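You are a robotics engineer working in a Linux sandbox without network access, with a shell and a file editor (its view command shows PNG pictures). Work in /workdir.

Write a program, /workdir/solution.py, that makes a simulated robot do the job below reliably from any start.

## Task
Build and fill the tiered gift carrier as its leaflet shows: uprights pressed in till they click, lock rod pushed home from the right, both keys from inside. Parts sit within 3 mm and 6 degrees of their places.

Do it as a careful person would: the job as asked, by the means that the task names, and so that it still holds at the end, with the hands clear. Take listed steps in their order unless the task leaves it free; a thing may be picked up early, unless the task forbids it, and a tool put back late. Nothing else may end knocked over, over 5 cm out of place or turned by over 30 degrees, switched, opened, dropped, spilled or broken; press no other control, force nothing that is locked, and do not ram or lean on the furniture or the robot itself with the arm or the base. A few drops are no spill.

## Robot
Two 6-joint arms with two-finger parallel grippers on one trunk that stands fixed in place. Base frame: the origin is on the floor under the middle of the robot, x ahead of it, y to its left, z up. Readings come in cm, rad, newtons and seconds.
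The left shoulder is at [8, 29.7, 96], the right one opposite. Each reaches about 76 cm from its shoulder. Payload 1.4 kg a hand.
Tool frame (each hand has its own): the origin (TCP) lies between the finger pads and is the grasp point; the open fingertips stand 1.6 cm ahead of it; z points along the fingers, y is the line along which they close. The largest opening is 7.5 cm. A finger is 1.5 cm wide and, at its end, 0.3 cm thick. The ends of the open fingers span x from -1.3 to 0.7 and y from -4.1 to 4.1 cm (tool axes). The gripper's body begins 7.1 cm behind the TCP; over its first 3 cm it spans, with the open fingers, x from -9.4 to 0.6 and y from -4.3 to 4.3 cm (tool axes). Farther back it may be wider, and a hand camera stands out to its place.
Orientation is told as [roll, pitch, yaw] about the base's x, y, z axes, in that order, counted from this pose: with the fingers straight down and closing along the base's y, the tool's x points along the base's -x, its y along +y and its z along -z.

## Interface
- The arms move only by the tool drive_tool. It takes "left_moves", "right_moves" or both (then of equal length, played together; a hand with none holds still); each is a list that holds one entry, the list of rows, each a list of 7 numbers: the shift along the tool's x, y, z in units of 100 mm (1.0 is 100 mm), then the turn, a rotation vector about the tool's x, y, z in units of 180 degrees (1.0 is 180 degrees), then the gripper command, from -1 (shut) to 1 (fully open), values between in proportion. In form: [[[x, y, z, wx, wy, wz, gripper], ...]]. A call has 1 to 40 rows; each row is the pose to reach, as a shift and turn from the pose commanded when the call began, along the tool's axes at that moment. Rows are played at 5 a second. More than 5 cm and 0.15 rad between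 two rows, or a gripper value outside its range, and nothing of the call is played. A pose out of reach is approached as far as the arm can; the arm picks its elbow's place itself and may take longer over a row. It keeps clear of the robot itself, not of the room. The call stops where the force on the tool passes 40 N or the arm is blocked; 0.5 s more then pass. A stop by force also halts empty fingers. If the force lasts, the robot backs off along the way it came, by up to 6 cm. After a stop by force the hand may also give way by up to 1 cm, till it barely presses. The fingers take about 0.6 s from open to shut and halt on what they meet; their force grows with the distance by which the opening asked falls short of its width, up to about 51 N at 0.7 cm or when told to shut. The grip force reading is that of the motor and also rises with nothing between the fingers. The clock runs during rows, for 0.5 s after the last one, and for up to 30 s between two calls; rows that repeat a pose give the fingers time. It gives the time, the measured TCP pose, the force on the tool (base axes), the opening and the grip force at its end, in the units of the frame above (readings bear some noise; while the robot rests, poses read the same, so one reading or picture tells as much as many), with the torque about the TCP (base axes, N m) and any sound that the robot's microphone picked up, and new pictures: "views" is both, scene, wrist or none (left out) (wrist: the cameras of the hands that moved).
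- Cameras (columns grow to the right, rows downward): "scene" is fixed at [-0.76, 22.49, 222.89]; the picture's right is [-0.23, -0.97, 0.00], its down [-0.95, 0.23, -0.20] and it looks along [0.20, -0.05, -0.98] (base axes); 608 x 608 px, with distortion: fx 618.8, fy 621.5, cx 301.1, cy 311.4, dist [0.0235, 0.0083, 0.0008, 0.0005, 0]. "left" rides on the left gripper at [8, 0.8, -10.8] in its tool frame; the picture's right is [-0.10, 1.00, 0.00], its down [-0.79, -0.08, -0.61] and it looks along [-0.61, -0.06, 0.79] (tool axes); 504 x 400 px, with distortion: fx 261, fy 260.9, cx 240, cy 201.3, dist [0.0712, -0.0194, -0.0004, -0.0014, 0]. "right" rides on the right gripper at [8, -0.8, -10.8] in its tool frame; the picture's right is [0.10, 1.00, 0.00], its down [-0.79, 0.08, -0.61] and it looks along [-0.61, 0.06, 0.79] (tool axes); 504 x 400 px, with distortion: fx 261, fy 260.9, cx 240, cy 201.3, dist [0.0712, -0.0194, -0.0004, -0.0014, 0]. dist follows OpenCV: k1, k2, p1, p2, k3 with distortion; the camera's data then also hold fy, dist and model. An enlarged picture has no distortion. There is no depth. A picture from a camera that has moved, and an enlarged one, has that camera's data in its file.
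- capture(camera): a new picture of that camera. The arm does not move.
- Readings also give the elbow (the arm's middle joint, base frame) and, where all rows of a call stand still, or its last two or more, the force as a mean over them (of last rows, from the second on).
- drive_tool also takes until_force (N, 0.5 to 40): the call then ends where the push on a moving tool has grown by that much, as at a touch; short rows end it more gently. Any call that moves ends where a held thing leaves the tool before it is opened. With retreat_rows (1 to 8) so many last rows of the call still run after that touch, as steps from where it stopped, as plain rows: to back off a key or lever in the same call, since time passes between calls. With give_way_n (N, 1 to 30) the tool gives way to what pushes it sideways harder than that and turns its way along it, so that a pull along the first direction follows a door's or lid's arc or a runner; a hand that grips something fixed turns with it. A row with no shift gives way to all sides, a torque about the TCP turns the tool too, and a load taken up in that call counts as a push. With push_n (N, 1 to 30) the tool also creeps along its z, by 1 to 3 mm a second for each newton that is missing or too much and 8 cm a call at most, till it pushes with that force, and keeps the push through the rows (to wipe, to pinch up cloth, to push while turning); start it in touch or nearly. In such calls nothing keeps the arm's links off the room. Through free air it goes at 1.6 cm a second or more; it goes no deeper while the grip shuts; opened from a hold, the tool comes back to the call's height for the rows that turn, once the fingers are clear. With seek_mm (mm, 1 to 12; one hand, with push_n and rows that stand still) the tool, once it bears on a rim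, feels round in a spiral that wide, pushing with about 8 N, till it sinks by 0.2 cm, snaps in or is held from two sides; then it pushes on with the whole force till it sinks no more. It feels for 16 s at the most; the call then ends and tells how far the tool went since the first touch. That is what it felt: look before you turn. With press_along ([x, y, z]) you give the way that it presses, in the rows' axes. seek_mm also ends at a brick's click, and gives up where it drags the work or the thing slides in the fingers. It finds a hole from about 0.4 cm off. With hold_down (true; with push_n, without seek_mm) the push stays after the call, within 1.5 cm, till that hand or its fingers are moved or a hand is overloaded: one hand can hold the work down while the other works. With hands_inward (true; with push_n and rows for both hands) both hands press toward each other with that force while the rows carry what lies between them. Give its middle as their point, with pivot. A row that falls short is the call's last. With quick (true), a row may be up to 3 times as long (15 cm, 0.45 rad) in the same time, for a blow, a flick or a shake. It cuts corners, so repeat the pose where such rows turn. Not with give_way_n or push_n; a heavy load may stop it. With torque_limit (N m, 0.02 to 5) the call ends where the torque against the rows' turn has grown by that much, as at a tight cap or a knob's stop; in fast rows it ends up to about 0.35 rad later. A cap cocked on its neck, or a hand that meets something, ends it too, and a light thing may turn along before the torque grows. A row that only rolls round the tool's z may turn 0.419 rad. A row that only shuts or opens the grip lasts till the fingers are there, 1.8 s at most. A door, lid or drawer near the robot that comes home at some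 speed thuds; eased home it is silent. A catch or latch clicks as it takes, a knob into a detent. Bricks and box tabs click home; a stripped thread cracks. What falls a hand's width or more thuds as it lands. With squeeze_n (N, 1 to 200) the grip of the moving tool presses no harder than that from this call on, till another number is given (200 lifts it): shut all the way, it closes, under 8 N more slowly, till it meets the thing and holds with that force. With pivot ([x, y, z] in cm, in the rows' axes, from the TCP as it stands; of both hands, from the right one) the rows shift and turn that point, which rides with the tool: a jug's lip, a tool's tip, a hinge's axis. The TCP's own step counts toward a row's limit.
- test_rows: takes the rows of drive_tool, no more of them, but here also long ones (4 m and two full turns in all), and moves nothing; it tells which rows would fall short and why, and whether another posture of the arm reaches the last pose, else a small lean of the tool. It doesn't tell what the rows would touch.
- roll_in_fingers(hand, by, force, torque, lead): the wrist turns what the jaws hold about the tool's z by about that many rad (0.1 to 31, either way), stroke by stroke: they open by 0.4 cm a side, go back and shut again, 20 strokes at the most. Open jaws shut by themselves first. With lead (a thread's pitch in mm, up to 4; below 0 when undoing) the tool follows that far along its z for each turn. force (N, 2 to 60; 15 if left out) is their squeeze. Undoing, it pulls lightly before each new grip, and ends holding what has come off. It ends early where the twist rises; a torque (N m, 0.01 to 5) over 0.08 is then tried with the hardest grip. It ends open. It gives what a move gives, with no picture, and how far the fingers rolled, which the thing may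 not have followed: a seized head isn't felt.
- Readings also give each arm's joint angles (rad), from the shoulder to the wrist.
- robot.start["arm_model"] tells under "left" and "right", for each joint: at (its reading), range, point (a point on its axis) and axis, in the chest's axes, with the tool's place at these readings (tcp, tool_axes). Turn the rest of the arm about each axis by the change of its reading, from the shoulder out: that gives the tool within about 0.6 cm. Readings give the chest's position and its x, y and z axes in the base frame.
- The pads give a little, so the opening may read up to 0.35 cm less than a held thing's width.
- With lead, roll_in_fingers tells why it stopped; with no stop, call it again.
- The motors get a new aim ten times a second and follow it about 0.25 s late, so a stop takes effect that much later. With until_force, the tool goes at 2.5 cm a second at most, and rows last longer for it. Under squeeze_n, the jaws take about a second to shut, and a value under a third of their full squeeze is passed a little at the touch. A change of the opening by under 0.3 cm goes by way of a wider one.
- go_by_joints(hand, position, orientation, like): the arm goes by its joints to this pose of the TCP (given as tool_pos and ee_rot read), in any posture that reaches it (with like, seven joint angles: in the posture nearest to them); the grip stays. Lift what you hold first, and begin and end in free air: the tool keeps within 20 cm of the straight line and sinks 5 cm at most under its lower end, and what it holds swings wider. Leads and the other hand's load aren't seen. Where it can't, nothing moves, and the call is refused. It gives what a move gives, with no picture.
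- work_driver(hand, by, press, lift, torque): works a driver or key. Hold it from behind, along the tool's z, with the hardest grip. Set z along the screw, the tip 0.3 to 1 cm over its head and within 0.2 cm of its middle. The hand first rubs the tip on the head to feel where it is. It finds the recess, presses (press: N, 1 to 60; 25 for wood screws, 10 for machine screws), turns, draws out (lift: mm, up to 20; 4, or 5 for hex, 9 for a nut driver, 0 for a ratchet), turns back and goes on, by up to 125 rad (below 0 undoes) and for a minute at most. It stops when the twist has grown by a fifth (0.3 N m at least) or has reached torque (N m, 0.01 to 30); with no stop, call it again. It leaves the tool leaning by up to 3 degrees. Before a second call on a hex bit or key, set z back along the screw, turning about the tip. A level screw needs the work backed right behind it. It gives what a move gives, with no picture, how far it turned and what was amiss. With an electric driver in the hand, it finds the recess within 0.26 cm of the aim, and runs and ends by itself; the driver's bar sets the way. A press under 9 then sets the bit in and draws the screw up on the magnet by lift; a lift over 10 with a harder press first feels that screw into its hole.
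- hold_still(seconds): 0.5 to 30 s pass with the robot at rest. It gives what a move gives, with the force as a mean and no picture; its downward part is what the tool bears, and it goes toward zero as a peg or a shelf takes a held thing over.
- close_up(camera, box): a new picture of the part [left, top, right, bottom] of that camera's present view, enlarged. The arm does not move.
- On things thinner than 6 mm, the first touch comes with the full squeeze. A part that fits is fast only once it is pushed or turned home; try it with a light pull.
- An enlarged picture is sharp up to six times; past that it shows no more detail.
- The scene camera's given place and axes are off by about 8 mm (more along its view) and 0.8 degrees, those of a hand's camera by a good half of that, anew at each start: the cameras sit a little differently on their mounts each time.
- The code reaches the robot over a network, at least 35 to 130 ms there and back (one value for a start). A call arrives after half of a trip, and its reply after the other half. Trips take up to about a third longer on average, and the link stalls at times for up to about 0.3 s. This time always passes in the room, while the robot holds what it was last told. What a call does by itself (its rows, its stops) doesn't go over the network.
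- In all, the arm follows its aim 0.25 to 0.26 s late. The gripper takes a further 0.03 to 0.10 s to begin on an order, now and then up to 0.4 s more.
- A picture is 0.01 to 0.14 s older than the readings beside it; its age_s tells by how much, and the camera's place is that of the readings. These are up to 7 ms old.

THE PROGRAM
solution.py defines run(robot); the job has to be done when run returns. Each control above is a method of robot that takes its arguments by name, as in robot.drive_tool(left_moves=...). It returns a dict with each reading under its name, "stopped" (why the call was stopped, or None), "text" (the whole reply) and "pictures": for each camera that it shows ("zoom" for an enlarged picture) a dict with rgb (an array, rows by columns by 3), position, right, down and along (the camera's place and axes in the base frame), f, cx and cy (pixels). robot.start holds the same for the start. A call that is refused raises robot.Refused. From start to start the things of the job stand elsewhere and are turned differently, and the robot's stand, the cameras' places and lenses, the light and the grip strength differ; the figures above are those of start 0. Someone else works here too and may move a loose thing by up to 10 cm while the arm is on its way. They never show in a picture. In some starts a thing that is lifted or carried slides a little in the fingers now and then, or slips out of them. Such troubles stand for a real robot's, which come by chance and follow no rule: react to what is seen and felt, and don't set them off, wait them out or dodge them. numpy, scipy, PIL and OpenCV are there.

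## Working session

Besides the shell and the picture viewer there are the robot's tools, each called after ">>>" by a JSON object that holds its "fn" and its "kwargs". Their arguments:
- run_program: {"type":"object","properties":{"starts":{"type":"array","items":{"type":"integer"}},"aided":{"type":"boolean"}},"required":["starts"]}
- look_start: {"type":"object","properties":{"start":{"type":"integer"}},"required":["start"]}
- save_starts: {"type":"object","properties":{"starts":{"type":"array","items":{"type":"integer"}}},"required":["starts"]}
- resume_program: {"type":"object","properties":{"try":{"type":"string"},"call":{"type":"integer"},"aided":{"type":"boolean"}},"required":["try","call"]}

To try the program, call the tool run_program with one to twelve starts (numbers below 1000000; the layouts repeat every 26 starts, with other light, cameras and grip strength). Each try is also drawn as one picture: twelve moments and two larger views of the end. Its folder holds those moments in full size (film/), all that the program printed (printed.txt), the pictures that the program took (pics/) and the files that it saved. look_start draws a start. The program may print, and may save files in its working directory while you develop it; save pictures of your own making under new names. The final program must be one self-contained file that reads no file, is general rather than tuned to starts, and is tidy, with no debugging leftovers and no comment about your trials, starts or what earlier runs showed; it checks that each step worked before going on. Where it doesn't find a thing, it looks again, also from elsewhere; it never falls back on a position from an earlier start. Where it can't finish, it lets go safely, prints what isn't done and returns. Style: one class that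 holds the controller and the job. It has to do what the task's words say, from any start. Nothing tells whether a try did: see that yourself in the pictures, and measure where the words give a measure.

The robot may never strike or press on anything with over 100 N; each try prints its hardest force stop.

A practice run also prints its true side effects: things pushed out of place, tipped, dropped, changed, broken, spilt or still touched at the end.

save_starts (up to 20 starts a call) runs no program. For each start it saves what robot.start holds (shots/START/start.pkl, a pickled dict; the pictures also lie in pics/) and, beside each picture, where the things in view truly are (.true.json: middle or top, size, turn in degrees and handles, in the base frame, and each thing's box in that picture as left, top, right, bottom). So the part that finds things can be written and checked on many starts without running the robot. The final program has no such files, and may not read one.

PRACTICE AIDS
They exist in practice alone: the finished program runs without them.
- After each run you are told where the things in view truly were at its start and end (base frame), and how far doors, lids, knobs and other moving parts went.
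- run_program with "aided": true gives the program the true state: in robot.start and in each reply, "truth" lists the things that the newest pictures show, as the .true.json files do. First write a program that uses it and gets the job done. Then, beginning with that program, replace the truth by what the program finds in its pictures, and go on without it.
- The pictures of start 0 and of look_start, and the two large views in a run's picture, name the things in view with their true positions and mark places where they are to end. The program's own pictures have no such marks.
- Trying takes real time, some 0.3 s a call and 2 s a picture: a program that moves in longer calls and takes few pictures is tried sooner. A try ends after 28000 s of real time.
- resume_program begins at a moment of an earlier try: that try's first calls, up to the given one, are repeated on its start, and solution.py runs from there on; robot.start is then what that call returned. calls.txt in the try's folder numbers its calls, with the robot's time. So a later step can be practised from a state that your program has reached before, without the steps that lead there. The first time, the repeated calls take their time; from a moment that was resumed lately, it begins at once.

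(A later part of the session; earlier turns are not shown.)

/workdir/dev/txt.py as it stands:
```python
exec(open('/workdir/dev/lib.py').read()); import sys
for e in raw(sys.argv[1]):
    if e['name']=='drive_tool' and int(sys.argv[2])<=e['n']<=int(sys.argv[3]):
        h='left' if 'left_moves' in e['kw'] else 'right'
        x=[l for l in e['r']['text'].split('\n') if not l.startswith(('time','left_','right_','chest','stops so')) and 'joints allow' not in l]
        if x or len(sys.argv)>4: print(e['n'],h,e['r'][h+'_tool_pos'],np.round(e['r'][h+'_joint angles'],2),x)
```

```bash
cd /workdir && cat src/b_shapes.py src/c_parts.py
```

```text
# ---------------------------------------------------------------- shapes: convex solids and the edges that a camera sees

def corners(low, high):
    return np.array([(x, y, z) for x in (low[0], high[0]) for y in (low[1], high[1]) for z in (low[2], high[2])], float)


def planes_of(points):
    """The faces of the convex hull as rows (normal, offset), negative inside."""
    return np.unique(np.round(ConvexHull(points).equations, 5), axis=0)


def box_edges(low, high, leave=()):
    """Edges of a box as (start, end, normal, normal, sharp), without those of the faces to leave."""
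    edges = []
    for along in range(3):
        u, v = (along + 1) % 3, (along + 2) % 3
        for side_u in (-1, 1):
            for side_v in (-1, 1):
                first, second = side_u * np.eye(3)[u], side_v * np.eye(3)[v]
                if any(first @ face > 0.5 or second @ face > 0.5 for face in leave):
                    continue
                start = np.where(first + second > 0, high, low).astype(float)
                end = start.copy()
                end[along] = high[along]
                edges.append((start, end, first, second, True))
    return edges


def outline(points, normal):
    """A closed line on a face."""
    return [(a, b, normal, normal, True) for a, b in zip(points, np.roll(points, -1, axis=0))]


def rectangle(centre, u, v, normal):
    centre = np.asarray(centre, float)
    return outline(np.array([centre - u - v, centre + u - v, centre + u + v, centre - u + v]), normal)


def ring(centre, axis, radius, sides=32):
    u = unit(np.cross(axis, Y if abs(axis[1]) < 0.9 else Z))
    angles = np.arange(sides)[:, None] * 2 * math.pi / sides
    return np.asarray(centre, float) + radius * (np.cos(angles) * u + np.sin(angles) * np.cross(axis, u))


def drum_edges(start, end, radius, rims=(True, True), end_radius=None):
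    """Rims of a cylinder or cone, and its side lines, which show only where they bound it."""
    start, end = np.asarray(start, float), np.asarray(end, float)
    axis = unit(end - start)
    rays = ring((0, 0, 0), axis, 1.0)
    rings = start + radius * rays, end + (end_radius or radius) * rays
    sides = rays + np.roll(rays, -1, axis=0)
    sides /= np.linalg.norm(sides, axis=1)[:, None]
    edges = [(a, b, n, m, False) for a, b, n, m in zip(*rings, sides, np.roll(sides, 1, axis=0))]
    for points, face, wanted in zip(rings, (-axis, axis), rims):
        if wanted:
            edges += [(a, b, face, n, True) for a, b, n in zip(points, np.roll(points, -1, axis=0), sides)]
    return edges


def drum(start, end, radius):
    axis = unit(np.subtract(end, start))
    return np.vstack([ring(start, axis, radius, 10), ring(end, axis, radius, 10)])


def skin_of(solid, spacing):
    """Points spread over the surface of a convex solid."""
    points = []
    for a, b, c in solid[ConvexHull(solid).simplices]:
        count = math.ceil(3 * max(np.linalg.norm(side) for side in (a - b, b - c, c - a)) / spacing)
        u, v = (grid.ravel() for grid in np.meshgrid(*[np.linspace(0, 1, count + 1)] * 2))
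        points.append((a + u[:, None] * (b - a) + v[:, None] * (c - a))[u + v <= 1.001])
    points = np.vstack(points)
    points = points[np.argsort(-np.linalg.norm(points - solid.mean(0), axis=1))]
    return points[np.unique(np.round(points / spacing), axis=0, return_index=True)[1]]


def gap_to(points, bodies, limit=2.5):
    """For each point, a lower bound of its distance to the bodies (shape, pose), up to the limit."""
    gaps = np.full(len(points), limit)
    for shape, frame in bodies:
        offsets = points - apply(frame, shape.middle)
        near = np.flatnonzero(np.einsum('ij,ij->i', offsets, offsets) < (shape.radius + limit) ** 2)
        if len(near):
            local = apply(inverse(frame), points[near]).T
            for planes in shape.solids:
                gaps[near] = np.minimum(gaps[near], (planes[:, :3] @ local + planes[:, 3:]).max(0))
    return gaps


def skins(bodies):
    return np.vstack([apply(frame, shape.skin) for shape, frame in bodies] + [np.zeros((0, 3))])


def gap_between(movers, bodies):
    """The clearance between two sets of bodies."""
    points, others = skins(movers), skins(bodies)
    others = others[((others > points.min(0) - 1) & (others < points.max(0) + 1)).all(1)]
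    return min(gap_to(points, bodies).min(), gap_to(others, movers).min(initial=9))


def make_shape(solids, edges, spacing=0.35, grain=1.0):
    """Solids (corner lists) hide things and are kept clear of; edges are cut into sample points."""
    rows = []
    for start, end, first, second, sharp in edges:
        length = np.linalg.norm(end - start)
        count = max(1, round(length / spacing + 0.013))
        step = (end - start) / count
        rows += [np.r_[start + step * (k + 0.5), step, first, second, sharp] for k in range(count)]
    rows = np.array(rows).reshape(-1, 13)
    hull = np.vstack(solids)
    middle = (hull.min(0) + hull.max(0)) / 2
    return Record(solids=[planes_of(solid) for solid in solids], pieces=solids, hull=hull, middle=middle,
                  skin=np.vstack([skin_of(solid, grain) for solid in solids]) if grain else hull,
                  radius=np.linalg.norm(hull - middle, axis=1).max(), points=rows[:, :3], steps=rows[:, 3:6],
                  normals=(rows[:, 6:9], rows[:, 9:12]), sharp=rows[:, 12] > 0)


G = dict(slab=1.8, rim=2.39, wall=0.45, mx=8.7, mw=0.615, ml=1.26, foot=0.62, tray=4.48, iz=1.79, wr=2.18, wx=3.6, wy=2.6,
         sp=4.6, sw=1.575, sl=4.285, siz=1.79, lid0=0.62, lid1=1.17, kx=1.39, ky=1.18, kz=3.38, kh=2.28, khw=0.5, l1=0.885, l2=1.065,
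         ub=1.24, ubw=1.21, ul=14.72, ut=17.56, utw=0.99, rh=10.1, rhw=0.425, keyh=16.3, keyw=0.38,
         bw=0.665, bl=1.05, bx=8.7, khl=1.16, ksl=2.07, ksw=0.3, ks0=0.03, ks1=0.63, rr=0.29, rl=19.45, rhl=1.9, rhr=0.75,
         tr=2.09, th=2.5, tb=0.15, tr1=1.575, tr2=1.695, fl=4.17, fw=1.485, fh=2.12, fb=0.02, fx1=1.32, fy1=4.0,
         rh0=0.15, bz0=0.27,
         t0=0.3, t1=0.77, z1=-1.07, t2=2.3, z2=-4.76, xo=0.65, xi=0.6, xi2=5.16, yi0=0.0, yi2=0.19, ztip=1.57)


def frame_solids(bottom, top):
    inner_x, inner_y = 8 - G['wall'], 6 - G['wall']
    return [corners((-8, -6, bottom), (8, -inner_y, top)), corners((-8, inner_y, bottom), (8, 6, top)),
            corners((-8, -6, bottom), (-inner_x, 6, top)), corners((inner_x, -6, bottom), (8, 6, top))]


def base_shape():
    low, high = (-10.7, -6.6, G['bz0']), (10.7, 6.6, G['slab'])
    edges = box_edges(low, high) + box_edges((-8, -6, G['slab']), (8, 6, G['rim']))
    for level in (G['slab'], G['rim']):
        edges += rectangle((0, 0, level), X * (8 - G['wall']), Y * (6 - G['wall']), Z)
    for side in (-1, 1):
        edges += rectangle((side * G['mx'], 0, G['slab']), X * G['mw'], Y * G['ml'], Z)
    return make_shape([corners(low, high)] + frame_solids(G['slab'], G['rim']), edges)


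def tray_shape(hollows, level):
    edges = box_edges((-8, -6, G['foot']), (8, 6, G['tray'])) + hollows
    for height in (level, G['tray']):
        edges += rectangle((0, 0, height), X * (8 - G['wall']), Y * (6 - G['wall']), Z)
    return make_shape([corners((-7.5, -5.5, 0), (7.5, 5.5, level))] + frame_solids(G['foot'], G['tray']), edges)


def round_tray_shape():
    return tray_shape([edge for x in (-1, 1) for y in (-1, 1)
                       for edge in outline(ring((x * G['wx'], y * G['wy'], G['iz']), Z, G['wr']), Z)], G['iz'])


def slotted_tray_shape():
    return tray_shape([edge for x in (-1, 0, 1)
                       for edge in rectangle((x * G['sp'], 0, G['siz']), X * G['sw'], Y * G['sl'], Z)], G['siz'])


def lid_shape():
    plate = (-8, -6, G['lid0']), (8, 6, G['lid1'])
    knob = (-G['kx'], -G['ky'], G['lid1']), (G['kx'], G['ky'], G['kz'])
    edges = box_edges(*plate) + box_edges(*knob)
    for inset in (G['l1'], G['l2']):
        edges += rectangle((0, 0, G['lid1']), X * (8 - inset), Y * (6 - inset), Z)
    for side in (-1, 1):
        edges += rectangle((side * G['kx'], 0, G['kh']), Y * G['khw'], Z * G['khw'], side * X)
    return make_shape([corners(*plate), corners(*knob)], edges)


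def upright_shape():
    """The origin is on the lower shoulder; z runs up its length and x through its holes."""
    body = (-0.6, -1.8, 0), (0.6, 1.8, G['ul'])
    foot = (-0.6, -G['ubw'], 0.15 - G['ub']), (0.6, G['ubw'], 0)
    head = (-0.6, -G['utw'], G['ul']), (0.6, G['utw'], G['ut'] - 0.25)
    edges = box_edges(*body, leave=(Z, -Z)) + box_edges(*foot, leave=(Z, -Z)) + box_edges(*head, leave=(Z, -Z))
    edges += rectangle((0, 0, -G['ub']), X * 0.45, Y * (G['ubw'] - 0.15), -Z)
    edges += rectangle((0, 0, G['ut']), X * 0.35, Y * (G['utw'] - 0.25), Z)
    for side in (-1, 1):
        for level, half in ((G['rh'], G['rhw']), (G['keyh'], G['keyw'])):
            edges += rectangle((side * 0.6, 0, level), Y * half, Z * half, side * X)
        for level, inner, face in ((0, G['ubw'], -Z), (G['ul'], G['utw'], Z)):
            outer = np.array([0.6, side * 1.8, level])
            edges.append((outer, outer - 1.2 * X, face, side * Y, True))
            edges += [(np.array([x, side * inner, level]), np.array([x, side * 1.8, level]), face, X * x / 0.6, True)
                      for x in (-0.6, 0.6)]
    return make_shape([corners(*body), corners(*foot), corners(*head)], edges, 0.25)


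def bar_shape():
    low, high = (-10.7, -1.8, 0), (10.7, 1.8, 1.2)
    edges = box_edges(low, high)
    for side in (-1, 1):
        edges += rectangle((side * G['bx'], 0, 1.2), X * G['bw'], Y * G['bl'], Z)
    return make_shape([corners(low, high)], edges, 0.25)


def key_shape():
    """The origin is under the head's shoulder; the shank points along x."""
    head = (-G['khl'], -0.7, 0), (0, 0.7, 1.6)
    shank = (0, -G['ksw'], G['ks0']), (G['ksl'], G['ksw'], G['ks1'])
    return make_shape([corners(*head), corners(*shank)], box_edges(*head) + box_edges(*shank, leave=(-X,)), 0.1, 0.5)


def rod_shape():
    """The origin is on the axis at the head's shoulder; the tip points along -x."""
    neck, tip, top = -X * (G['rl'] - 0.5), -X * G['rl'], X * G['rhl']
    edges = drum_edges(0 * X, neck, G['rr'], (False, False)) + drum_edges(neck, tip, G['rr'], (False, False), 0.08)
    edges += drum_edges(X * G['rh0'], top, G['rhr'])
    return make_shape([drum(0 * X, neck, G['rr'] - 0.02), drum(X * G['rh0'], top, G['rhr'] - 0.02)], edges, 0.2)


def tin_shape():
    edges = drum_edges(Z * G['tb'], Z * G['th'], G['tr'])
    edges += outline(ring(Z * 2.6, Z, G['tr1']), Z) + outline(ring(Z * 2.6, Z, G['tr2']), Z)
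    return make_shape([drum(0 * Z, Z * G['th'], G['tr'] - 0.02)], edges)


def finger_shape():
    low, high = (-1.47, -4.17, 0.03), (1.47, 4.17, 2.16)
    return make_shape([corners(low, high)], box_edges(low, high), 0.2)


def jaw_shape(side):
    """One finger of a gripper in the tool frame, with its pad at y = 0."""
    def placed(points):
        return np.array(points, float) * (1, side, 1)

    back = placed([(G['xo'], G['t0'], G['ztip']), (G['xo'], G['t1'], G['z1']), (G['xo'], G['t2'], G['z2'])])
    slope = placed([(G['xo'], G['yi0'], G['ztip']), (-G['xi'], G['yi0'], G['ztip']), (-G['xi2'], G['yi2'], -3.6)])
    tip = placed([(G['xo'], 0.03, 1.6), (G['xo'], G['t0'] - 0.03, 1.6)])
    edges = [(a, b, X, X, True) for a, b in ((back[0], back[1]), (back[1], back[2]), (tip[0], tip[1]))]
    edges += [(a, b, -side * Y, -side * Y, True) for a, b in zip(slope, slope[1:])]
    point = [(x, y, 1.58) for x in (-0.58, 0.62) for y in (0.02, 0.28)]
    knee = [(x, y, -1.0) for x in (-2.8, 0.62) for y in (0.12, 0.72)]
    root = [(x, y, z) for x, z in ((-6.1, -4.7), (0.62, -4.7)) for y in (0.25, 2.25)]
    solids = [placed(point + knee), placed(knee + root), placed(corners((-9.4, 0.2, -6.2), (0.62, 2.6, -4.75)))]
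    return make_shape(solids, edges, 0.12, 0.9)


def palm_shape():
    camera = apply(pose((8.8, 0, -12.55), turn(-Y * 37.6 * DEG)), corners((-1.3, -2.1, -1.3), (1.3, 2.1, 1.3)))
    return make_shape([corners((-9.4, -4.4, -8.8), (0.7, 4.4, -6.1)), corners((-9.3, -2.9, -14.7), (-1.5, 2.9, -8.8)),
                       corners((-1.5, -0.9, -13.3), (8, 0.9, -12.3)), camera], [], grain=1.6)


def wrist_shape():
    """The origin is where the last two axes meet; z points to the knuckle and x to the motor that stands out ahead."""
    knuckle, motor = drum((0, -3.6, 7.4), (0, 3.6, 7.4), 3.4), drum((3.5, 0, 0), (9.4, 0, 0), 3.3)
    bracket = np.vstack([corners((0, -2.6, 5), (3.5, 2.6, 9.5)), corners((3.5, -2.6, 0), (8.5, 2.6, 3))])
    return make_shape([knuckle, motor, bracket, corners((-3.4, -3.6, -3.6), (3.5, 3.6, 3.6))], [], grain=2.0)


def all_shapes():
    return dict(base=base_shape(), round=round_tray_shape(), slotted=slotted_tray_shape(), lid=lid_shape(),
                upright=upright_shape(), bar=bar_shape(), key=key_shape(), rod=rod_shape(), tin=tin_shape(),
                finger=finger_shape(), jaw1=jaw_shape(1), jaw0=jaw_shape(-1), palm=palm_shape())


def block(low, high, grain=3.0):
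    return make_shape([corners(low, high)], [], grain=grain)


# ---------------------------------------------------------------- the kinds of parts and the ways to hold them

TIP = 1.6
EYE = (8, 0, -10.8)
TILTS = np.arange(-54, 55, 6) * DEG


def resting(shape, rotation=np.eye(3)):
    """The pose of a shape that lies on the plane z = 0, its footprint centred on the origin."""
    hull = shape.hull @ rotation.T
    return pose(np.r_[-(hull.min(0) + hull.max(0))[:2] / 2, max(0, -hull[:, 2].min())], rotation)


def grips_of(rest, holds, tilts=TILTS):
    """Tool poses in the part's frame, for holds (x, y, lowest height, heading of the jaws, width, cost) as it rests."""
    grips = []
    for x, y, floor, heading, width, cost in holds:
        for side in (0, math.pi):
            for tilt in tilts:
                axes = turn(Z * (heading + side - math.pi / 2)) @ turn(-Y * tilt) @ DOWN
                tip = np.r_[(x, y) + 0.4 * axes[:2, 2], floor + 0.65 * abs(math.sin(tilt))]
                grips.append(Record(tool=inverse(rest) @ pose(tip - TIP * axes[:, 2], axes), width=width,
                                    cost=cost + 0.5 * (tilt - 15 * DEG) ** 2))
    return grips


def leaned(tools, widths, lean):
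    """Tool poses (..., 4, 4) tipped so that one jaw is lower, and raised so that it comes no lower than before."""
    axes = np.cross(Z, tools[..., :3, 1])
    swing = Rotation.from_rotvec(lean * axes.reshape(-1, 3)).as_matrix().reshape(*axes.shape, 3)
    pivots = tools[..., :3, 3] + (TIP - 0.5) * tools[..., :3, 2]
    result = tools.copy()
    result[..., :3, :3] = swing @ tools[..., :3, :3]
    result[..., :3, 3] = pivots - (TIP - 0.5) * result[..., :3, 2]
    result[..., 2, 3] += (widths / 2 + 0.3) * abs(math.sin(lean)) - 0.5 * (1 - math.cos(lean))
    return result


def make_kind(shape, colours, holds, turns=2, rotation=np.eye(3), squeeze=200, tilts=TILTS, axis=Z, leans=(), pushes=(),
              play=(0.06, 0.5), engaged=0.3):
    """`play` is how far (cm, degrees) a part can move in its place; `engaged`, how near to it the part may be let go."""
    rest = resting(shape, rotation)
    twins = [pose(rotation=turn(axis * 2 * math.pi * k / turns)) for k in range(turns)]
    even = turns > 1 and abs((rotation @ axis)[2]) > 0.9
    grips = [grip for grip in grips_of(rest, holds, tilts) if gap_to(apply(grip.tool, [EYE]), [(shape, np.eye(4))], 9)[0] > 3.5]
    return Record(shape=shape, colours=colours, rest=rest, grips=grips, twins=twins, even=even,
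                  pushes=grips_of(rest, pushes), squeeze=squeeze, leans=np.r_[0, leans, np.negative(leans)] * DEG,
                  play=play, engaged=engaged)


def all_kinds():
    along, across = 0.0, math.pi / 2
    walls = [(x, -5.775, 2.7, across, 0.45, 0.02 * x * x) for x in (-4, -2, 0, 2, 4)]
    walls += [(7.775, y, 2.7, along, 0.45, 1.0) for y in (-3.9, 3.9)]
    headings = np.arange(0, 180, 30) * DEG
    return dict(
        base=make_kind(base_shape(), ['wood'], []),
        round=make_kind(round_tray_shape(), ['red', 'gold'], walls),
        slotted=make_kind(slotted_tray_shape(), ['red', 'gold'], walls),
        lid=make_kind(lid_shape(), ['red', 'gold'], [(0, 0, 1.6, across, 2.36, 0), (0, 0, 1.6, along, 2.78, 0)]),
        bar=make_kind(bar_shape(), ['wood'], [(x, 0, 0.12, across, 3.6, 0.015 * x * x) for x in (0, 3, 6, 8, 9.5)]
                      + [(10.03, 0, 0.2, along, 1.33, 2.0)], leans=(5, 10, 15), play=(0.04, 0.3), engaged=0.8),
        upright=make_kind(upright_shape(), ['wood'], [(x, 0, 0.12, across, 3.6, 0.02 * (x + 1.5) ** 2) for x in (-4, -1.5, 1, 3.5)],
                          rotation=turn(Y * math.pi / 2), tilts=np.r_[-48:-20:3, 21:49:3] * DEG, play=(0.03, 0.3), engaged=0.9),
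        rod=make_kind(rod_shape(), ['gold', 'wood'], [(9.75, 0, 0.12, across, 1.45, 0), (7.0, 0, 0.1, across, 0.58, 1.0)], 24,
                      turn(-Y * 1.35 * DEG), axis=X, leans=(7, 14, 21, 28), play=(0.08, 0.3), engaged=0.6,
                      pushes=[(11.3, 0, 0.1, heading, 0, 0) for heading in (along, across)]),
        finger=make_kind(finger_shape(), None, [(0, y, 1.25, along, 2.97, 0.05 * y * y) for y in (0, 2)], squeeze=25,
                         leans=(7, 12), play=(0.06, 1), engaged=0.5),
        tin=make_kind(tin_shape(), None, [(0, 0, floor, along, 4.18, cost) for floor, cost in ((1.35, 0), (1.65, 0.4))], 24,
                      squeeze=25, leans=(6, 10), engaged=0.5),
        key=make_kind(key_shape(), ['gold'], [(-1.05, 0, 0.4, across, 1.4, 0), (-1.04, 0, 0.8, along, 1.16, 0.5)], 1, squeeze=25,
                      play=(0.06, 2), engaged=0.2, pushes=[(-2.3, 0, 0.55, heading, 0, 0) for heading in headings]))
```

```bash
cd /workdir && cat src/d_fit.py src/e_find.py
```

```text
# ---------------------------------------------------------------- fitting shapes to pictures

BINS = 8


def camera_frame(picture):
    axes = np.array([picture['right'], picture['down'], picture['along']], float).T
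    return pose(picture['position'], Rotation.from_matrix(axes).as_matrix())


def lens_of(picture):
    return Record(f=picture['f'], centre=np.array([picture['cx'], picture['cy']]),
                  size=np.array(np.shape(picture['rgb'])[1::-1]))


def make_view(picture, frame):
    """A picture with its camera and its colour gradients."""
    rgb = np.asarray(picture['rgb'])
    tone = cv2.GaussianBlur(np.log(rgb.astype(np.float32) + 25), (0, 0), 0.9)
    return Record(rgb=rgb, tone=tone, frame=frame, maps={}, **vars(lens_of(picture)),
                  slopes=[cv2.Sobel(tone, cv2.CV_32F, dx, 1 - dx, scale=1 / 8) for dx in (1, 0)])


def project(view, points):
    local = apply(inverse(view.frame), points)
    return view.f * local[..., :2] / np.maximum(local[..., 2:], 0.5) + view.centre, local[..., 2]


def in_picture(view, points, margin=3):
    pixels, depth = project(view, points)
    return (depth > 3) & (pixels > margin).all(-1) & (pixels < view.size - 1 - margin).all(-1)


def pixel_rates(view, points):
    """How the points' pixels move (n, 2, 6) under a twist."""
    local = apply(inverse(view.frame), points)
    axes = view.frame[:3, :3].T
    shift = view.f / local[:, 2, None, None] * (axes[:2] - (local[:, :2] / local[:, 2:])[..., None] * axes[2])
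    return np.concatenate([shift, np.cross(points[:, None], shift)], axis=2)


def hidden(eye, points, bodies):
    """Which points lie behind one of the bodies (shape, pose), seen from the eye; its own housing aside."""
    result = np.zeros(len(points), bool)
    for shape, frame in bodies:
        back = inverse(frame)
        start = apply(back, eye)
        rays = apply(back, points) - start
        reach = np.clip(rays @ (shape.middle - start) / (rays * rays).sum(1), 0, 1)
        near = np.flatnonzero(np.linalg.norm(start + reach[:, None] * rays - shape.middle, axis=1) < shape.radius)
        for planes in shape.solids if len(near) else ():
            heights = planes[:, :3] @ start + planes[:, 3] + 0.02
            if heights.max() > 2.5:
                rates = rays[near] @ planes[:, :3].T + 1e-9
                cuts = -heights / rates
                enters, leaves = np.where(rates < 0, cuts, 0).max(1), np.where(rates > 0, cuts, 1).min(1)
                result[near] |= np.maximum(enters, 0) < np.minimum(leaves, 1)
    return result


def visible_edges(view, bodies, others, margin=3):
    """Samples of the bodies' edges that the view shows, each weighted by its length in the picture."""
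    eye, found = view.frame[:3, 3], [np.zeros((0, 7))]
    for number, (shape, frame) in enumerate(bodies):
        sight = apply(inverse(frame), eye) - shape.points
        sight /= np.linalg.norm(sight, axis=1)[:, None]
        first, second = ((normal * sight).sum(1) for normal in shape.normals)
        shown = np.where(shape.sharp, np.maximum(first, second) > 0.12, first * second < 0)
        shown &= np.abs((shape.steps * sight).sum(1)) < 0.997 * np.linalg.norm(shape.steps, axis=1)
        found.append(np.c_[apply(frame, shape.points[shown]), shape.steps[shown] @ frame[:3, :3].T,
                           np.full(shown.sum(), number)])
    found = np.vstack(found)
    found = found[in_picture(view, found[:, :3], margin)]
    found = found[~hidden(eye, found[:, :3], list(bodies) + list(others))]
    rates = pixel_rates(view, found[:, :3])
    along = (rates[..., :3] @ found[:, 3:6, None])[..., 0]
    lengths = np.linalg.norm(along, axis=1)
    return Record(points=found[:, :3], pixels=project(view, found[:, :3])[0], rates=rates, owner=found[:, 6].astype(int),
                  normals=along[:, ::-1] * (-1, 1) / lengths[:, None], weight=np.minimum(lengths / 4, 1))


def edge_maps(view, blur):
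    """Per direction, how much edge lies within about `blur` pixels of each place."""
    if 'sharp' not in view.maps:
        gx, gy = view.slopes
        xx, xy, yy = (cv2.GaussianBlur(cv2.transform(a * b, np.ones((1, 3), np.float32)), (0, 0), 0.8)
                      for a, b in ((gx, gx), (gx, gy), (gy, gy)))
        view.maps['sharp'] = []
        for angle in np.arange(BINS) * math.pi / BINS:
            c, s = math.cos(angle), math.sin(angle)
            across = np.sqrt(np.maximum(c * c * xx + 2 * c * s * xy + s * s * yy, 0))
            along = np.sqrt(np.maximum(xx + yy - across * across, 0))
            excess = np.maximum(across - 2 * along, 0) ** 2
            view.maps['sharp'].append(excess / (excess + 0.04 ** 2))
    if blur not in view.maps:
        step = max(1, blur // 2)
        maps = []
        for sharp in view.maps['sharp']:
            small = cv2.resize(sharp, None, fx=1 / step, fy=1 / step, interpolation=cv2.INTER_AREA)
            near, around = (cv2.GaussianBlur(small, (0, 0), size / step) for size in (blur, 2 * blur + 3))
            maps.append(np.pad((near - 0.7 * around) * math.hypot(1, blur / 1.5), 1))
        view.maps[blur] = np.array(maps), step
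    return view.maps[blur]


def edge_steps(view, edges, reach):
    """For each sample, the distance along its normal to the likeliest edge, and that edge's strength."""
    offsets = np.arange(-math.ceil(2 * reach) - 1, math.ceil(2 * reach) + 1.1, 0.5)
    normals, sums = edges.normals[:, None], 0
    for side in (-2, 0, 2):
        spots = edges.pixels[:, None] + offsets[:, None] * normals + side * normals[..., ::-1] * (1, -1)
        sums = sums + sum(cv2.remap(slope, spots.astype(np.float32), None, cv2.INTER_CUBIC) * normals[..., k, None]
                          for k, slope in enumerate(view.slopes))
    strength = np.linalg.norm(sums, axis=2) / 3
    before, here, after = strength[:, :-2], strength[:, 1:-1], strength[:, 2:]
    worth = ((here > before) & (here >= after)) * here / (here + 0.1) * np.exp(-0.5 * (offsets[1:-1] / reach) ** 2)
    rows, best = np.arange(len(worth)), worth.argmax(1)
    before, here, after = before[rows, best], here[rows, best], after[rows, best]
    steps = offsets[1:-1][best] + 0.25 * (after - before) / np.maximum(2 * here - before - after, 1e-9)
    return steps, here ** 2 / (here ** 2 + 0.025 ** 2) * (worth.max(1) > 0)


def search(view, bodies, twists, others):
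    """Likely values of the freedoms, best first, from a swarm that settles on ever sharper edge maps."""
    random = np.random.default_rng(0)
    edges = visible_edges(view, bodies, others, -20)
    keep = np.argsort(random.random(len(edges.owner)) / edges.weight)[:300]
    if len(keep) < 8:
        return []
    rates = edges.rates[keep] @ twists[edges.owner[keep]]
    gains, axes = np.linalg.svd(rates.reshape(2 * len(keep), -1) / math.sqrt(len(keep)), full_matrices=False)[1:]
    count = min(7, (gains > 0.8).sum())
    if not count:
        return []
    gains, axes = gains[:count], axes[:count]
    rates, pixels = (rates @ axes.T).astype(np.float32), edges.pixels[keep].astype(np.float32)
    bins = np.round(np.arctan2(*edges.normals[keep].T[::-1]) / math.pi * BINS).astype(np.int32) % BINS

    def leaders(swarm, blur, number, gap):
        maps, step = edge_maps(view, blur)
        columns, rows = (np.clip((pixels[:, k] + 0.5 + swarm.astype(np.float32) @ rates[:, k].T) / step + 1,
                                 0, maps.shape[2 - k] - 1).astype(np.int32) for k in (0, 1))
        scores = maps.ravel()[(bins * maps.shape[1] + rows) * maps.shape[2] + columns].mean(1)
        order = swarm[np.argsort(0.003 * (swarm ** 2).sum(1) - scores)[:600]]
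        free, chosen = np.ones(len(order), bool), []
        while free.any() and len(chosen) < number:
            chosen.append(free.argmax())
            free &= np.linalg.norm((order - order[chosen[-1]]) * gains, axis=1) > gap
        return order[chosen]

    size = int(np.clip(150 * np.prod(np.maximum(gains / 2, 1)), 300, 1500))
    swarm = random.normal(size=(3 * size, count)) * 1.2
    for blur in [blur for blur in (16, 8, 4, 2) if blur <= max(2, gains[0] / 3)] + [1]:
        for spread in (1.2, 0.6):
            best = leaders(swarm, blur, 40, 0.7 * blur)
            noise = random.normal(size=(size, count)) * np.minimum(spread * blur / gains, 0.6) / math.sqrt(count / 3)
            parents = random.integers(len(best), size=size) * random.integers(1, 3, size) // 2
            swarm = np.vstack([best, best[parents] + noise])
    return list(leaders(swarm, 1, 3, 3.0) @ axes)


def settle(view, posed, twists, others, values, heeded):
    """Draw the bodies' edges onto those of the picture, starting from these values of the freedoms."""
    for reach in (3.0, 2.0, 1.5, 1.5):
        edges = visible_edges(view, posed(values), others)
        if len(edges.owner) < 8:
            return None
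        rows = (edges.normals[:, None] @ edges.rates @ twists[edges.owner])[:, 0]
        steps, trust = edge_steps(view, edges, reach)
        amounts = np.bincount(edges.owner, edges.weight, len(twists))
        share = trust * edges.weight * (heeded / (1 + amounts / 60))[edges.owner]
        change = np.zeros(len(values))
        for _ in range(4):
            weights = share / (1 + ((steps - rows @ change) / (0.6 * reach)) ** 2) ** 2
            information = rows.T @ (rows * weights[:, None]) + np.eye(len(values))
            change = np.linalg.solve(information, rows.T @ (weights * steps) - values)
        values = values + change
    support = np.bincount(edges.owner, edges.weight * trust * (np.abs(steps - rows @ change) < 1.5), len(twists))
    return Record(values=values, spread=np.linalg.inv(information), amounts=amounts,
                  matches=support / np.maximum(amounts, 5),
                  merit=support.sum() / (amounts.sum() + 10) - 0.003 * values @ values / len(twists))


def fit(view, posed, twists, others=(), least=0.0):
    """The values of the freedoms (each of unit variance) that lay the bodies' edges best on the view; or None.

    posed(values) gives the bodies (shape, pose), and twists (body, 6, freedom) how they move with the values.
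    Bodies that match less than `least` have no say.
    """
    rest = np.zeros(twists.shape[2])
    results = [settle(view, posed, twists, others, values, 1.0) for values in search(view, posed(rest), twists, others) + [rest]]
    best = max((result for result in results if result), key=lambda result: result.merit, default=None)
    if best and best.matches.min() < least:
        return settle(view, posed, twists, others, best.values, best.matches >= least)
    return best


def fit_alone(view, shape, frame, twists, others=()):
    """The pose of one body that fits the view best, and how well it does."""
    result = fit(view, lambda values: [(shape, screw(twists @ values) @ frame)], twists[None], others)
    if result is None:
        return frame, 0.0
    return screw(twists @ result.values) @ frame, result.matches[0]


# ---------------------------------------------------------------- finding things by their colour and outline

COLOURS = dict(table=(0, 0, 0), shadow=(0, 0, -0.6), black=(0, 0, -1.5), white=(0.08, -0.08, 0.43),
               wood=(0.31, -0.12, -0.7), red=(0.9, -0.13, -0.63), gold=(0.23, -0.65, -0.2), orange=(0.38, -1.2, -0.2),
               blue=(-0.23, 0.25, -0.35), green=(-0.28, -0.39, -0.3))
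CELL = 0.3
GRID = np.stack(np.meshgrid(np.arange(12, 80, CELL), np.arange(-75, 75, CELL)), axis=-1)


def from_above(view, image, height):
    """An image of the view, laid out over the level plane at that height; and which cells it covers."""
    points = np.dstack([GRID, np.full(GRID.shape[:2], height)])
    pixels = project(view, points)[0].astype(np.float32)
    return cv2.remap(image, pixels, None, cv2.INTER_LINEAR), in_picture(view, points)


def colour_map(view, height):
    """For each pixel the number of the nearest colour, taken relative to the colour of the table."""
    tone = np.log(cv2.GaussianBlur(view.rgb, (0, 0), 0.7).astype(np.float32) + 8)
    colour = np.dstack([tone[..., 0] - tone[..., 1], tone[..., 2] - tone[..., 1], tone.mean(2)])
    plan, covered = from_above(view, colour, height)
    grey = plan[covered & (GRID[..., 0] > 25) & (GRID[..., 0] < 62)]
    grey = grey[(np.abs(grey[:, :2]).max(1) < 0.25) & (grey[:, 2] > 4.0)]
    colour -= np.median(grey, axis=0) if len(grey) > 100 else (-0.04, -0.02, 4.9)
    return np.argmin([(((colour - np.float32(entry)) * np.float32((1, 1, 0.4))) ** 2).sum(2)
                      for entry in COLOURS.values()], axis=0)


def without(view, colours, bodies):
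    """The colour map with these bodies painted over in the table's colour."""
    colours = colours.astype(np.uint8)
    for shape, frame in bodies:
        pixels, depth = project(view, apply(frame, shape.hull))
        if depth.min() > 3:
            cv2.fillConvexPoly(colours, cv2.convexHull(pixels.round().astype(np.int32)), 0)
    return colours


def stencils(shape, frame, sight):
    """Filters that take the mean over the shape's outline, as seen along the sight line, and over a band around it."""
    size, fine = 2 * math.ceil((shape.radius + 4) / CELL) + 1, CELL / 3
    inside = np.zeros((3 * size, 3 * size), np.uint8)
    for piece in shape.pieces:
        points = apply(frame, piece)
        cells = (points[:, :2] - points[:, 2:] * sight[:2] / sight[2]) / fine + 3 * size // 2
        cv2.fillConvexPoly(inside, cv2.convexHull(cells.round().astype(np.int32)), 1)
    away = cv2.distanceTransform(1 - inside, cv2.DIST_L2, 3) * fine
    return [cv2.resize(np.float32(9 * area / area.sum()), (size, size), interpolation=cv2.INTER_AREA)
            for area in (inside, (away > 0.5) & (away < 1.7))]


def sightings(view, colours, kind, rest, names, height, others):
    """Where the view shows a part of this kind, in these colours, resting so at this height: (quality, pose)."""
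    extent = np.ptp(apply(rest, kind.shape.hull), axis=0)
    wanted = np.isin(colours, [list(COLOURS).index(name) for name in names])
    layers, covered = from_above(view, np.float32(np.dstack([wanted, colours > 1])), height + extent[2] / 2)
    if layers[..., 0].sum() * CELL ** 2 < 0.08 * extent[0] * extent[1]:
        return []
    left, top, width, depth = cv2.boundingRect((layers[..., 0] > 0.3).astype(np.uint8))
    window = np.s_[max(top - 9, 0):top + depth + 9, max(left - 9, 0):left + width + 9]
    sight = np.r_[GRID[layers[..., 0] > 0.3].mean(0), height] - view.frame[:3, 3]
    yaws = np.arange(0, math.pi if kind.even else 2 * math.pi, np.clip(0.6 * extent[:2].min() / extent.max(), 0.05, 0.25))
    scores = []
    for yaw in yaws:
        inside, around = stencils(kind.shape, flat(0, 0, -extent[2] / 2, yaw) @ rest, sight)
        scores.append(cv2.filter2D(layers[window][..., 0], -1, inside) - 1.5 * cv2.filter2D(layers[window][..., 1], -1, around))
    best, headings, found = np.max(scores, axis=0) * covered[window], yaws[np.argmax(scores, axis=0)], []
    while best.max() > 0.25 and len(found) < 4:
        cell = np.unravel_index(best.argmax(), best.shape)
        spot, tries = GRID[window][cell], []
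        for swing in ([0] if kind.even else [0, math.pi]) + ([-0.4, 0.4] if extent.max() < 4 else []):
            frame = flat(*spot, height, headings[cell] + swing)
            twists = freedom(frame, (0.5, 0.5, 0.2), (0.3, 0.3, 5 if extent.max() > 6 else 10))
            tries.append(fit_alone(view, kind.shape, frame @ rest, twists, others))
        frame, match = max(tries, key=lambda entry: entry[1])
        shown = in_picture(view, apply(frame, kind.shape.hull)).mean()
        found.append((match * (0.5 + 0.5 * shown) * min(1, 0.6 + 0.6 * best[cell]), frame))
        best[np.linalg.norm(GRID[window] - spot, axis=2) < max(2.5, 0.45 * extent[:2].max())] = 0
    return found
```

```bash
cd /workdir && cat dev/addon.py dev/conf.py dev/sub.py; cat sm lg l2; cat tmp/plans.py; ls runs* 2>/dev/null | tail; ls
```

```text
# development add-on: logging, overlays, checkpoints (never part of the final program)
import glob,pickle,time,os,sys,traceback,json
np.set_printoptions(precision=2,suppress=True,linewidth=190)
_lib=open('/workdir/dev/lib.py').read().split('\n',2)[2]; exec(_lib); np.set_printoptions(precision=2,suppress=True,linewidth=190)
LOG=open('log.txt','a',buffering=1); T0=time.time()
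RAW=open('raw.pkl','ab')
_print=print
def log(*a): _print(*a,file=LOG)
class Spy:
    def __init__(s,robot,n=0): s.r=robot; s.n=n; s.start=robot.start; s.Refused=robot.Refused; s.last=s.arm=robot.start; s.time=robot.start['time']
    def __getattr__(s,name):
        f=getattr(s.r,name)
        def call(**kw):
            s.n+=1; s.last=f(**kw); s.time=s.last.get('time',s.time)
            if 'left_tool_pos' in s.last: s.arm=s.last
            pickle.dump(dict(n=s.n,name=name,kw=kw,r={k:v for k,v in s.last.items() if k!='pictures'},cams={k:camera_frame(p) for k,p in (s.last.get('pictures') or {}).items()}),RAW); RAW.flush()
            return s.last
        return call
def f3(v): return '['+' '.join('%.2f'%x for x in np.ravel(v))+']'
def rel(F): return f3(F[:3,3])+f3(turn_of(F)/DEG)
class Dev(CarrierBuilder):
    depth=0
    def say(s,*a): log('%4d %6.1f %4.0f '%(s.robot.n,s.robot.time,time.time()-T0)+'  '*s.depth+' '.join(map(str,a)))
    def play(s,hand,aims,opening=None,**o):
        r0=hand.reading; a0=hand.aim
        try: CarrierBuilder.play(s,hand,aims,opening,**o)
        finally: s.report(hand,aims,o,r0,a0)
    def report(s,hand,aims,o,r0,a0):
        R=s.robot.arm
        pickle.dump(dict(n=s.robot.n,name='aim',hand=hand.name,aim=hand.aim,a0=a0,r0=r0,reading=hand.reading,q=hand.angles,load=hand.load and hand.load.name,rows=len(aims)),RAW)
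        extra=[l for l in R['text'].split('\n') if not l.startswith(('time','left','right','chest'))]
        s.say('mv',hand.name[0],len(aims),'cmd',f3(aims[-1][:3,3]-a0[:3,3]),'got',f3(hand.reading[:3,3]-r0[:3,3]),'lead',f3(hand.aim[:3,3]-hand.reading[:3,3]),'F',np.round(R[hand.name+'_contact_force'],1),'op %.2f/%.2f'%(hand.opening,hand.asked),','.join(o),' | '.join(extra)[:170],s.off(hand))
    def off(s,hand):
        a=getattr(s,'adv',None)
        if not a: return ''
        tool,point=a; B=s.pose_of(s.base)[:3,:3].T
        return 'nose'+f3(B@(apply(s.pose_of(hand),point)-apply(tool,point)))+f3(B@turn_of(s.pose_of(hand)[:3,:3]@tool[:3,:3].T)/DEG)
    def see(s,view,nodes,*a,**k):
        if not nodes: return
        t=time.time(); before=[inverse(s.pose_of(view.camera))@s.pose_of(n) for n in nodes]
        CarrierBuilder.see(s,view,nodes,*a,**k)
        txt=' '.join('%s:%.2f/%d(%.1f)'%(getattr(n,'name','jaw'),n.match,n.amount,10*np.linalg.norm(apply(b,n.shape.middle)-apply(inverse(view.frame)@s.pose_of(n),n.shape.middle))) for n,b in zip(nodes,before) if n.amount)
        s.say('see',view.camera.name,'f%d'%view.f,'%.1fs'%(time.time()-t),txt)
        known=[p for p in s.parts if p.known and not any(p is n for n in nodes)]
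        im=draw(view,s.bodies(list(nodes)+known),[b for h in s.hands for b in s.robot_bodies(h)] if hasattr(nodes[0],'name') else [])
        cv2.putText(im,'%d %s'%(s.robot.n,view.camera.name),(4,16),0,0.55,(0,255,255),2)
        cv2.imwrite('v%04d.jpg'%view.n,im)
    def picture(s,camera,points=None):
        before=[h.reading for h in s.hands]; view=CarrierBuilder.picture(s,camera,points); view.n=s.robot.n
        if camera.parent:
            d=apart(camera.parent.reading@camera.local,camera_frame(s.robot.last['pictures']['zoom']))
            if d[0]>0.35: s.say('DRIFT %.2f %.2f'%(d[0],d[1]/DEG))
        if s.robot.last.get('truth'): s.truth=[t for t in getattr(s,'truth',[]) if t['name'] not in [u['name'] for u in s.robot.last['truth']]]+s.robot.last['truth']
        return view
    def reconsider(s,view,prior,w,good,f):
        r=CarrierBuilder.reconsider(s,view,prior,w,good,f)
        if r is not prior: s.say('RETHOUGHT','arm' if good<0.75 else w[0].name)
        return r
    def pin(s,hand,p,d,miss):
        s.say('PIN %.2f'%miss); CarrierBuilder.pin(s,hand,p,d,miss)
    def save(s,tag):
        s.note(s.robot.hold_still(seconds=0.5))
        robot=s.robot; s.robot=None; reply=getattr(s,'reply',None); s.reply=None
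        pickle.dump(dict(d=s.__dict__,n=robot.n,start={k:v for k,v in robot.start.items()}),open('ck_%04d_%s.pkl'%(robot.n,tag),'wb')); s.robot=robot; s.reply=reply
        open('/workdir/dev/index.txt','a').write(json.dumps([robot.time,robot.arm['left_tool_pos'],robot.arm['right_tool_pos'],os.path.abspath('ck_%04d_%s.pkl'%(robot.n,tag))])+'\n')
def wrap(name):
    def method(s,*a,**k):
        args=[getattr(x,'name',None) or (getattr(x,'part',None) and x.part.name) or (f3(x[:3,3]) if getattr(x,'shape',0)==(4,4) else '') for x in a]
        s.say('>'+name,*args); s.depth+=1
        if name=='advance': s.adv=(a[1],a[3] if len(a)>3 else (0,0,0))
        try: r=getattr(CarrierBuilder,name)(s,*a,**k)
        except Setback as e: s.say('SETBACK',e); raise
        finally:
            s.depth-=1
            if name=='advance': s.adv=None
        if name=='choose': s.say('plan',r and (r.hand.name,'cost %.2f'%r.cost,'staged' if r.staged else '','w',r.grip.width,'z',f3(r.pick[:3,2])))
        elif r is not None and name not in QUIET: s.say('<'+name,r if not isinstance(r,float) else '%.2f'%r)
        if name in AFTER: AFTER[name](s,*a)
        return r
    setattr(Dev,name,method)
def after_line(s,hand,step,place,*a):
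    part=hand.load; s.say('off',rel(inverse(place)@inverse(s.site(step))@s.pose_of(part)),'held',rel(inverse(s.pose_of(hand))@s.pose_of(part)))
def after_watch(s,hand,*a):
    part=hand.load; T=getattr(s,'truth',[]); b=[t for t in T if t['name']=='carrier base']; s.tb=b[0] if b else getattr(s,'tb',None)
    m=apply(s.pose_of(part),part.shape.middle); L=[np.array(t['centre']) for t in T if (from_truth(t) or [0])[0]==part.name]
    if not L or not s.tb: return
    B=s.pose_of(s.base); t=min(L,key=lambda l:np.linalg.norm(l-m)); e=(m-B[:3,3])-(t-np.r_[s.tb['centre'][:2],74])
    J=s.rates_of(part)-s.rates_of(s.base); J=B[:3,:3].T@(J[:3]+np.cross(J[3:].T,m).T)
    s.say('ERR',part.name,f3(e@B[:3,:3]),'sd',f3(np.sqrt(np.diag(J@s.doubt@J.T))),'world',f3(m-t))
def after_do(s,step):
    s.say('DONE',step.name,getattr(s,'mis','[]'))
def misfit(s,step):
    o,a=CarrierBuilder.misfit(s,step); s.mis=f3(o)+'%.1f'%(a/DEG); s.say('misfit',s.mis); return o,a
Dev.misfit=misfit
def print(*a): log(*a)
AFTER=dict(line_up=after_line,do=after_do,watch=after_watch); QUIET=('travel','park')
exec(open('/workdir/dev/conf.py').read())
for _n in WRAP:
    if hasattr(CarrierBuilder,_n): wrap(_n)
def run(robot):
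    st=robot.start
    if st['time']>0:
        rows=[json.loads(l) for l in open('/workdir/dev/index.txt')]
        path=[r[3] for r in rows if abs(r[0]-st['time'])<0.3 and np.abs(np.r_[r[1],r[2]]-np.r_[st['left_tool_pos'],st['right_tool_pos']]).max()<0.08][-1]
        ck=pickle.load(open(path,'rb')); c=Dev.__new__(Dev); c.__dict__=ck['d']; c.robot=Spy(robot,ck['n']); c.robot.start=ck['start']; c.depth=0
        refresh(c); c.note(st); log('resumed',path)
    else:
        c=Dev(Spy(robot)); c.done=-1
    try: main(c)
    except Exception: traceback.print_exc(file=LOG); _print(traceback.format_exc()[-150:])
def refresh(c):
    c.kinds,old,c.steps=all_kinds(),c.steps,leaflet()
    for p in c.parts: p.kind=c.kinds[p.name]; p.shape=p.kind.shape
    for k,(a,b) in enumerate(zip(c.steps,old)):
        if hasattr(b,'part'): a.part,a.seat,a.done=b.part,b.seat,b.done
        elif k<c.done:
            a.part=min((p for p in c.parts if p.name==a.kind),key=lambda p:apart(c.pose_of(p),c.pose_of(c.base)@a.place)[0]); a.done=True
            a.seat=min((a.place@t for t in a.part.kind.twins),key=lambda F:apart(c.pose_of(c.base)@F,c.pose_of(a.part))[1])
            c.attach(a.part,c.base,c.pose_of(c.base)@a.seat,0.05,0.3)
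    f=CarrierBuilder(c.robot); c.links,c.palm,c.jaws=f.links,f.palm,f.jaws
    for k,v in f.__dict__.items(): c.__dict__.setdefault(k,v)
    for a,b in zip(c.hands+c.parts,f.hands+f.parts):
        for k,v in b.__dict__.items(): a.__dict__.setdefault(k,v)
WRAP='survey overview scan take choose withdraw let_go set_down put_away advance snap_in line_up insert do park travel recover push_home confirm back_out search_table attempt finish watch'.split()
STOP=16
def main(c):
    try:
        if c.done<0: c.survey(); c.done=0; c.save('survey')
        while c.done<min(STOP,len(c.steps)):
            c.do(c.steps[c.done]); c.done+=1; c.save('s%d'%c.done)
    except Setback as e: _print('Stopped',e)
    c.finish()
    _print('done',c.done)
def sub(p,*pairs):
    p='/workdir/'+p; s=open(p).read()
    for a,b in zip(pairs[::2],pairs[1::2]):
        assert s.count(a)==1,(p,a,s.count(a)); s=s.replace(a,b)
    open(p,'w').write(s)
#!/bin/bash
# sm run : one line a step (V=1), else only the troubles
for r in $(ls -d /workdir/runs/$1*); do python3 - $r <<'PY'
import sys,re,os
out=[];adv=None;V=os.environ.get('V');n=0;w=[0,0,0];T=0
for l in open(sys.argv[1]+'/log.txt'):
    w=l.split()
    if not w or not w[0].isdigit():
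        if 'Error' in l: out.append('\n'+l.strip()[:150])
        continue
    n=int(w[0]); t=' '.join(w[3:]); T=w[2]
    if t.startswith('>do'): out.append('\n%d %s:'%(n,t[4:]))
    elif t.startswith('plan'): out.append('NOPLAN' if 'None' in t else re.sub(r"plan \('(.)\w+', 'cost ([\d.]+)', '(\w?)\w*', 'w', ([\d.]+).*",r"\1\2\3/w\4",t))
    elif t.startswith('>advance'): adv=n
    elif t.startswith('<advance'): out.append('a%d%s'%(n-adv,'' if w[4]=='True' else 'FAIL'))
    elif t.startswith('SETBACK'):
        if not out or not out[-1].startswith('!%d'%n): out.append('!%d %s!'%(n,t[8:90]))
    elif t.startswith('DONE'): out.append('= '+re.sub(r'(?<!\d)0\.','.',t[t.index('['):]))
    elif t.startswith(('>push','>observe','>recover','>put_away','>set_down','>scan','NOTE')): out.append(t.split()[0] if not t.startswith('NOTE') else t)
    if 'heard' in t: out.append('~'+re.search(r'heard: (\w+)',t).group(1))
L=' '.join(out).split('\n')
def odd(l): return '!' in l or 'FAIL' in l or 'Error' in l or 'NOTE' in l or 'thud' in l or re.search(r' a\d\d',l) or l.count('>scan')>4
print('==',os.path.basename(sys.argv[1]),'calls',n,'real',T,'done',sum(' = ' in l for l in L))
for l in L:
    if l.strip() and (V or odd(l)): print(l[:int(os.environ.get('W',420))])
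PY
done
#!/bin/bash
# lg [run] from to : compact log
r=$(ls -d /workdir/runs/$1 2>/dev/null || ls -d /workdir/runs/$1* | tail -1); awk -v a=${2:-0} -v b=${3:-99999} '($1+0>=a && $1+0<=b) || $1+0==0' $r/log.txt | sed -E 's/^ *([0-9]+) +[0-9.]+ +([0-9]+) +/\1 /; s/ +/ /g; s/([^0-9])0\.([0-9][0-9])/\1.\2/g' | cut -c1-${W:-210}
#!/bin/bash
# l2 run from to : shorter log
W=400 ./lg $1 $2 $3 | grep -v "^[a-z0]" | grep -vE ">park|>attempt|>choose" | sed -E 's/ op [0-9./]+//; s/cmd \[[^]]*\] got \[[^]]*\] //; s/held.*//; s/(base|upr|rou|slo|tin|fin|lid|rod|bar|key)[a-z]*:/\1/g' | cut -c1-${W:-170}
# planner costs for all steps on survey checkpoints
exec(open('/workdir/dev/full.py').read()); import sys
for run in sys.argv[1:]:
    c=ck('/workdir/runs/%s/ck_*survey.pkl'%run); f=CarrierBuilder(c.robot); c.trunk=f.trunk; out=[]; t=time.time()
    for h,g in zip(c.hands,f.hands): h.arm=g.arm
    for st in c.steps:
        try: p=c.choose(st,True)
        except Setback as e: out.append('NONE'); p=None; part=[q for q in c.known() if q.name==st.kind and not any(o.part is q for o in c.steps)][0]
        if p: part=p.part; out.append('%s%.1f%s'%(p.hand.name[0],p.cost,'S'*p.staged))
        st.part,st.seat,st.done=part,st.place,True; c.attach(part,c.base,c.pose_of(c.base)@st.place,0.03,0.2)
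    print(run,' '.join(out),'%.0fs'%(time.time()-t),flush=True)
027_start7
027_start9
028_start2
028_start27
028_start29
028_start33
028_start36
028_start38
028_start5
028_start9
dev
l2
lg
mk.sh
pics
runs
shots
sm
solution.py
src
start0
tmp
```

```bash
cd /workdir && ./sm 028_start2 | head -20; ./sm 028_start33; ./sm 028_start5; python3 dev/txt.py 028_start33 0 2000 | grep -n -i "reach" | head -8 | cut -c1-420
```

```text
== 028_start2 calls 1105 real 1859 done 15
521 lock rod: r3.62/w1.45 a7 a5 a3 a6 a3 a4 >push_home !639 it does not sit in its place! >recover r0.48/w1.45 a4 >push_home = [-.03 .09 -.10].3 
746 left key: l2.94/w1.4 a41 a17FAIL a13FAIL a5 >push_home = [.02 -.09 -.06]1.2 
922 right key: r3.34/w1.16 a12 >push_home !1024 it does not sit in its place! >recover r3.62/w1.4 !1044 it is not held as it should be! >recover !1046 the arm is held back! >put_away >set_down !1053 stopped in row 6 (right hand): the arm was blocked (hand on something outside); th! >recover >put_away >set_down !1059 stopped in row 18 (right hand): the arm was blocked (hand on something outside); t! >recover >put_away
== 028_start27 calls 783 real 1274 done 16
252 front right tin: l1.21/w4.18 !257 it has been moved! >recover l1.54/w4.18 a3 = [-.05 -.00 .04].3 
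425 middle tea finger: r0.49/w2.97 a15FAIL a4 = [.02 -.04 -.04].3 
475 lid: l0.67/w2.78 a9 a13 a3 = [.02 -.02 .11].3 
== 028_start29 calls 815 real 1311 done 16
301 slotted tray: r0.43/w0.45 a5 a10 a2 = [.07 -.04 -.10].3 
395 right tea finger: r2.12/w2.97 a11 a12 = [.01 -.08 .02].6 
== 028_start33 calls 672 real 1127 done 14
387 middle tea finger: r0.62/w2.97 a10 = [-.03 -.10 -.13]2.1 
595 left key: r2.30/w1.4 !629 the arm does not reach! >recover >put_away >set_down a3 !648 the arm is held back! >recover !651 the arm is held back! >recover !654 the arm is held back! >recover !657 the arm is held back! >recover !660 the arm is held back! >recover !663 the arm is held back! >recover !666 the arm is held back! !668 the arm is held back! !670 the arm is held back! !672 the arm is held back!
== 028_start5 calls 595 real 1050 done 12
96 round-welled tray: l0.32/w0.45 a7 a11 a2 = [-.01 -.01 .02].2 
379 right tea finger: r4.66/w2.97 !394 the arm does not reach! >recover >put_away >set_down a4 r2.08/w2.97 a8 a10 = [.00 .05 -.02].6 
556 lock rod: r1.44/w1.45 !560 the arm does not reach! >recover r3.24/w1.45 !565 the arm does not reach! >recover r5.24/w1.45 !570 the arm does not reach! >recover r6.75/w1.45 !575 the arm does not reach! >recover r7.78/w1.45 !580 the arm does not reach! >recover r9.24/w1.45 !585 the arm does not reach! >recover r10.70s/w1.45 !590 the arm does not reach! >recover r11.38/w1.45 !595 the arm does not reach!
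3:626 right [47.61, 4.33, 96.4] [ 0.66  1.03  0.    0.35  1.38  1.27 -0.86] ["right hand out of reach, approached as far as the arm can: row 1 (row 1: the arm can't take that pose from this posture; short by 0.6 cm and 0.035 rad)"]
4:630 right [48.03, 3.95, 99.08] [ 0.65  1.01  0.    0.29  1.41  1.26 -0.88] ["right hand out of reach, approached as far as the arm can: row 4 (row 4: the arm can't take that pose from this posture; short by 0.9 cm and 0.0 rad)"]
```

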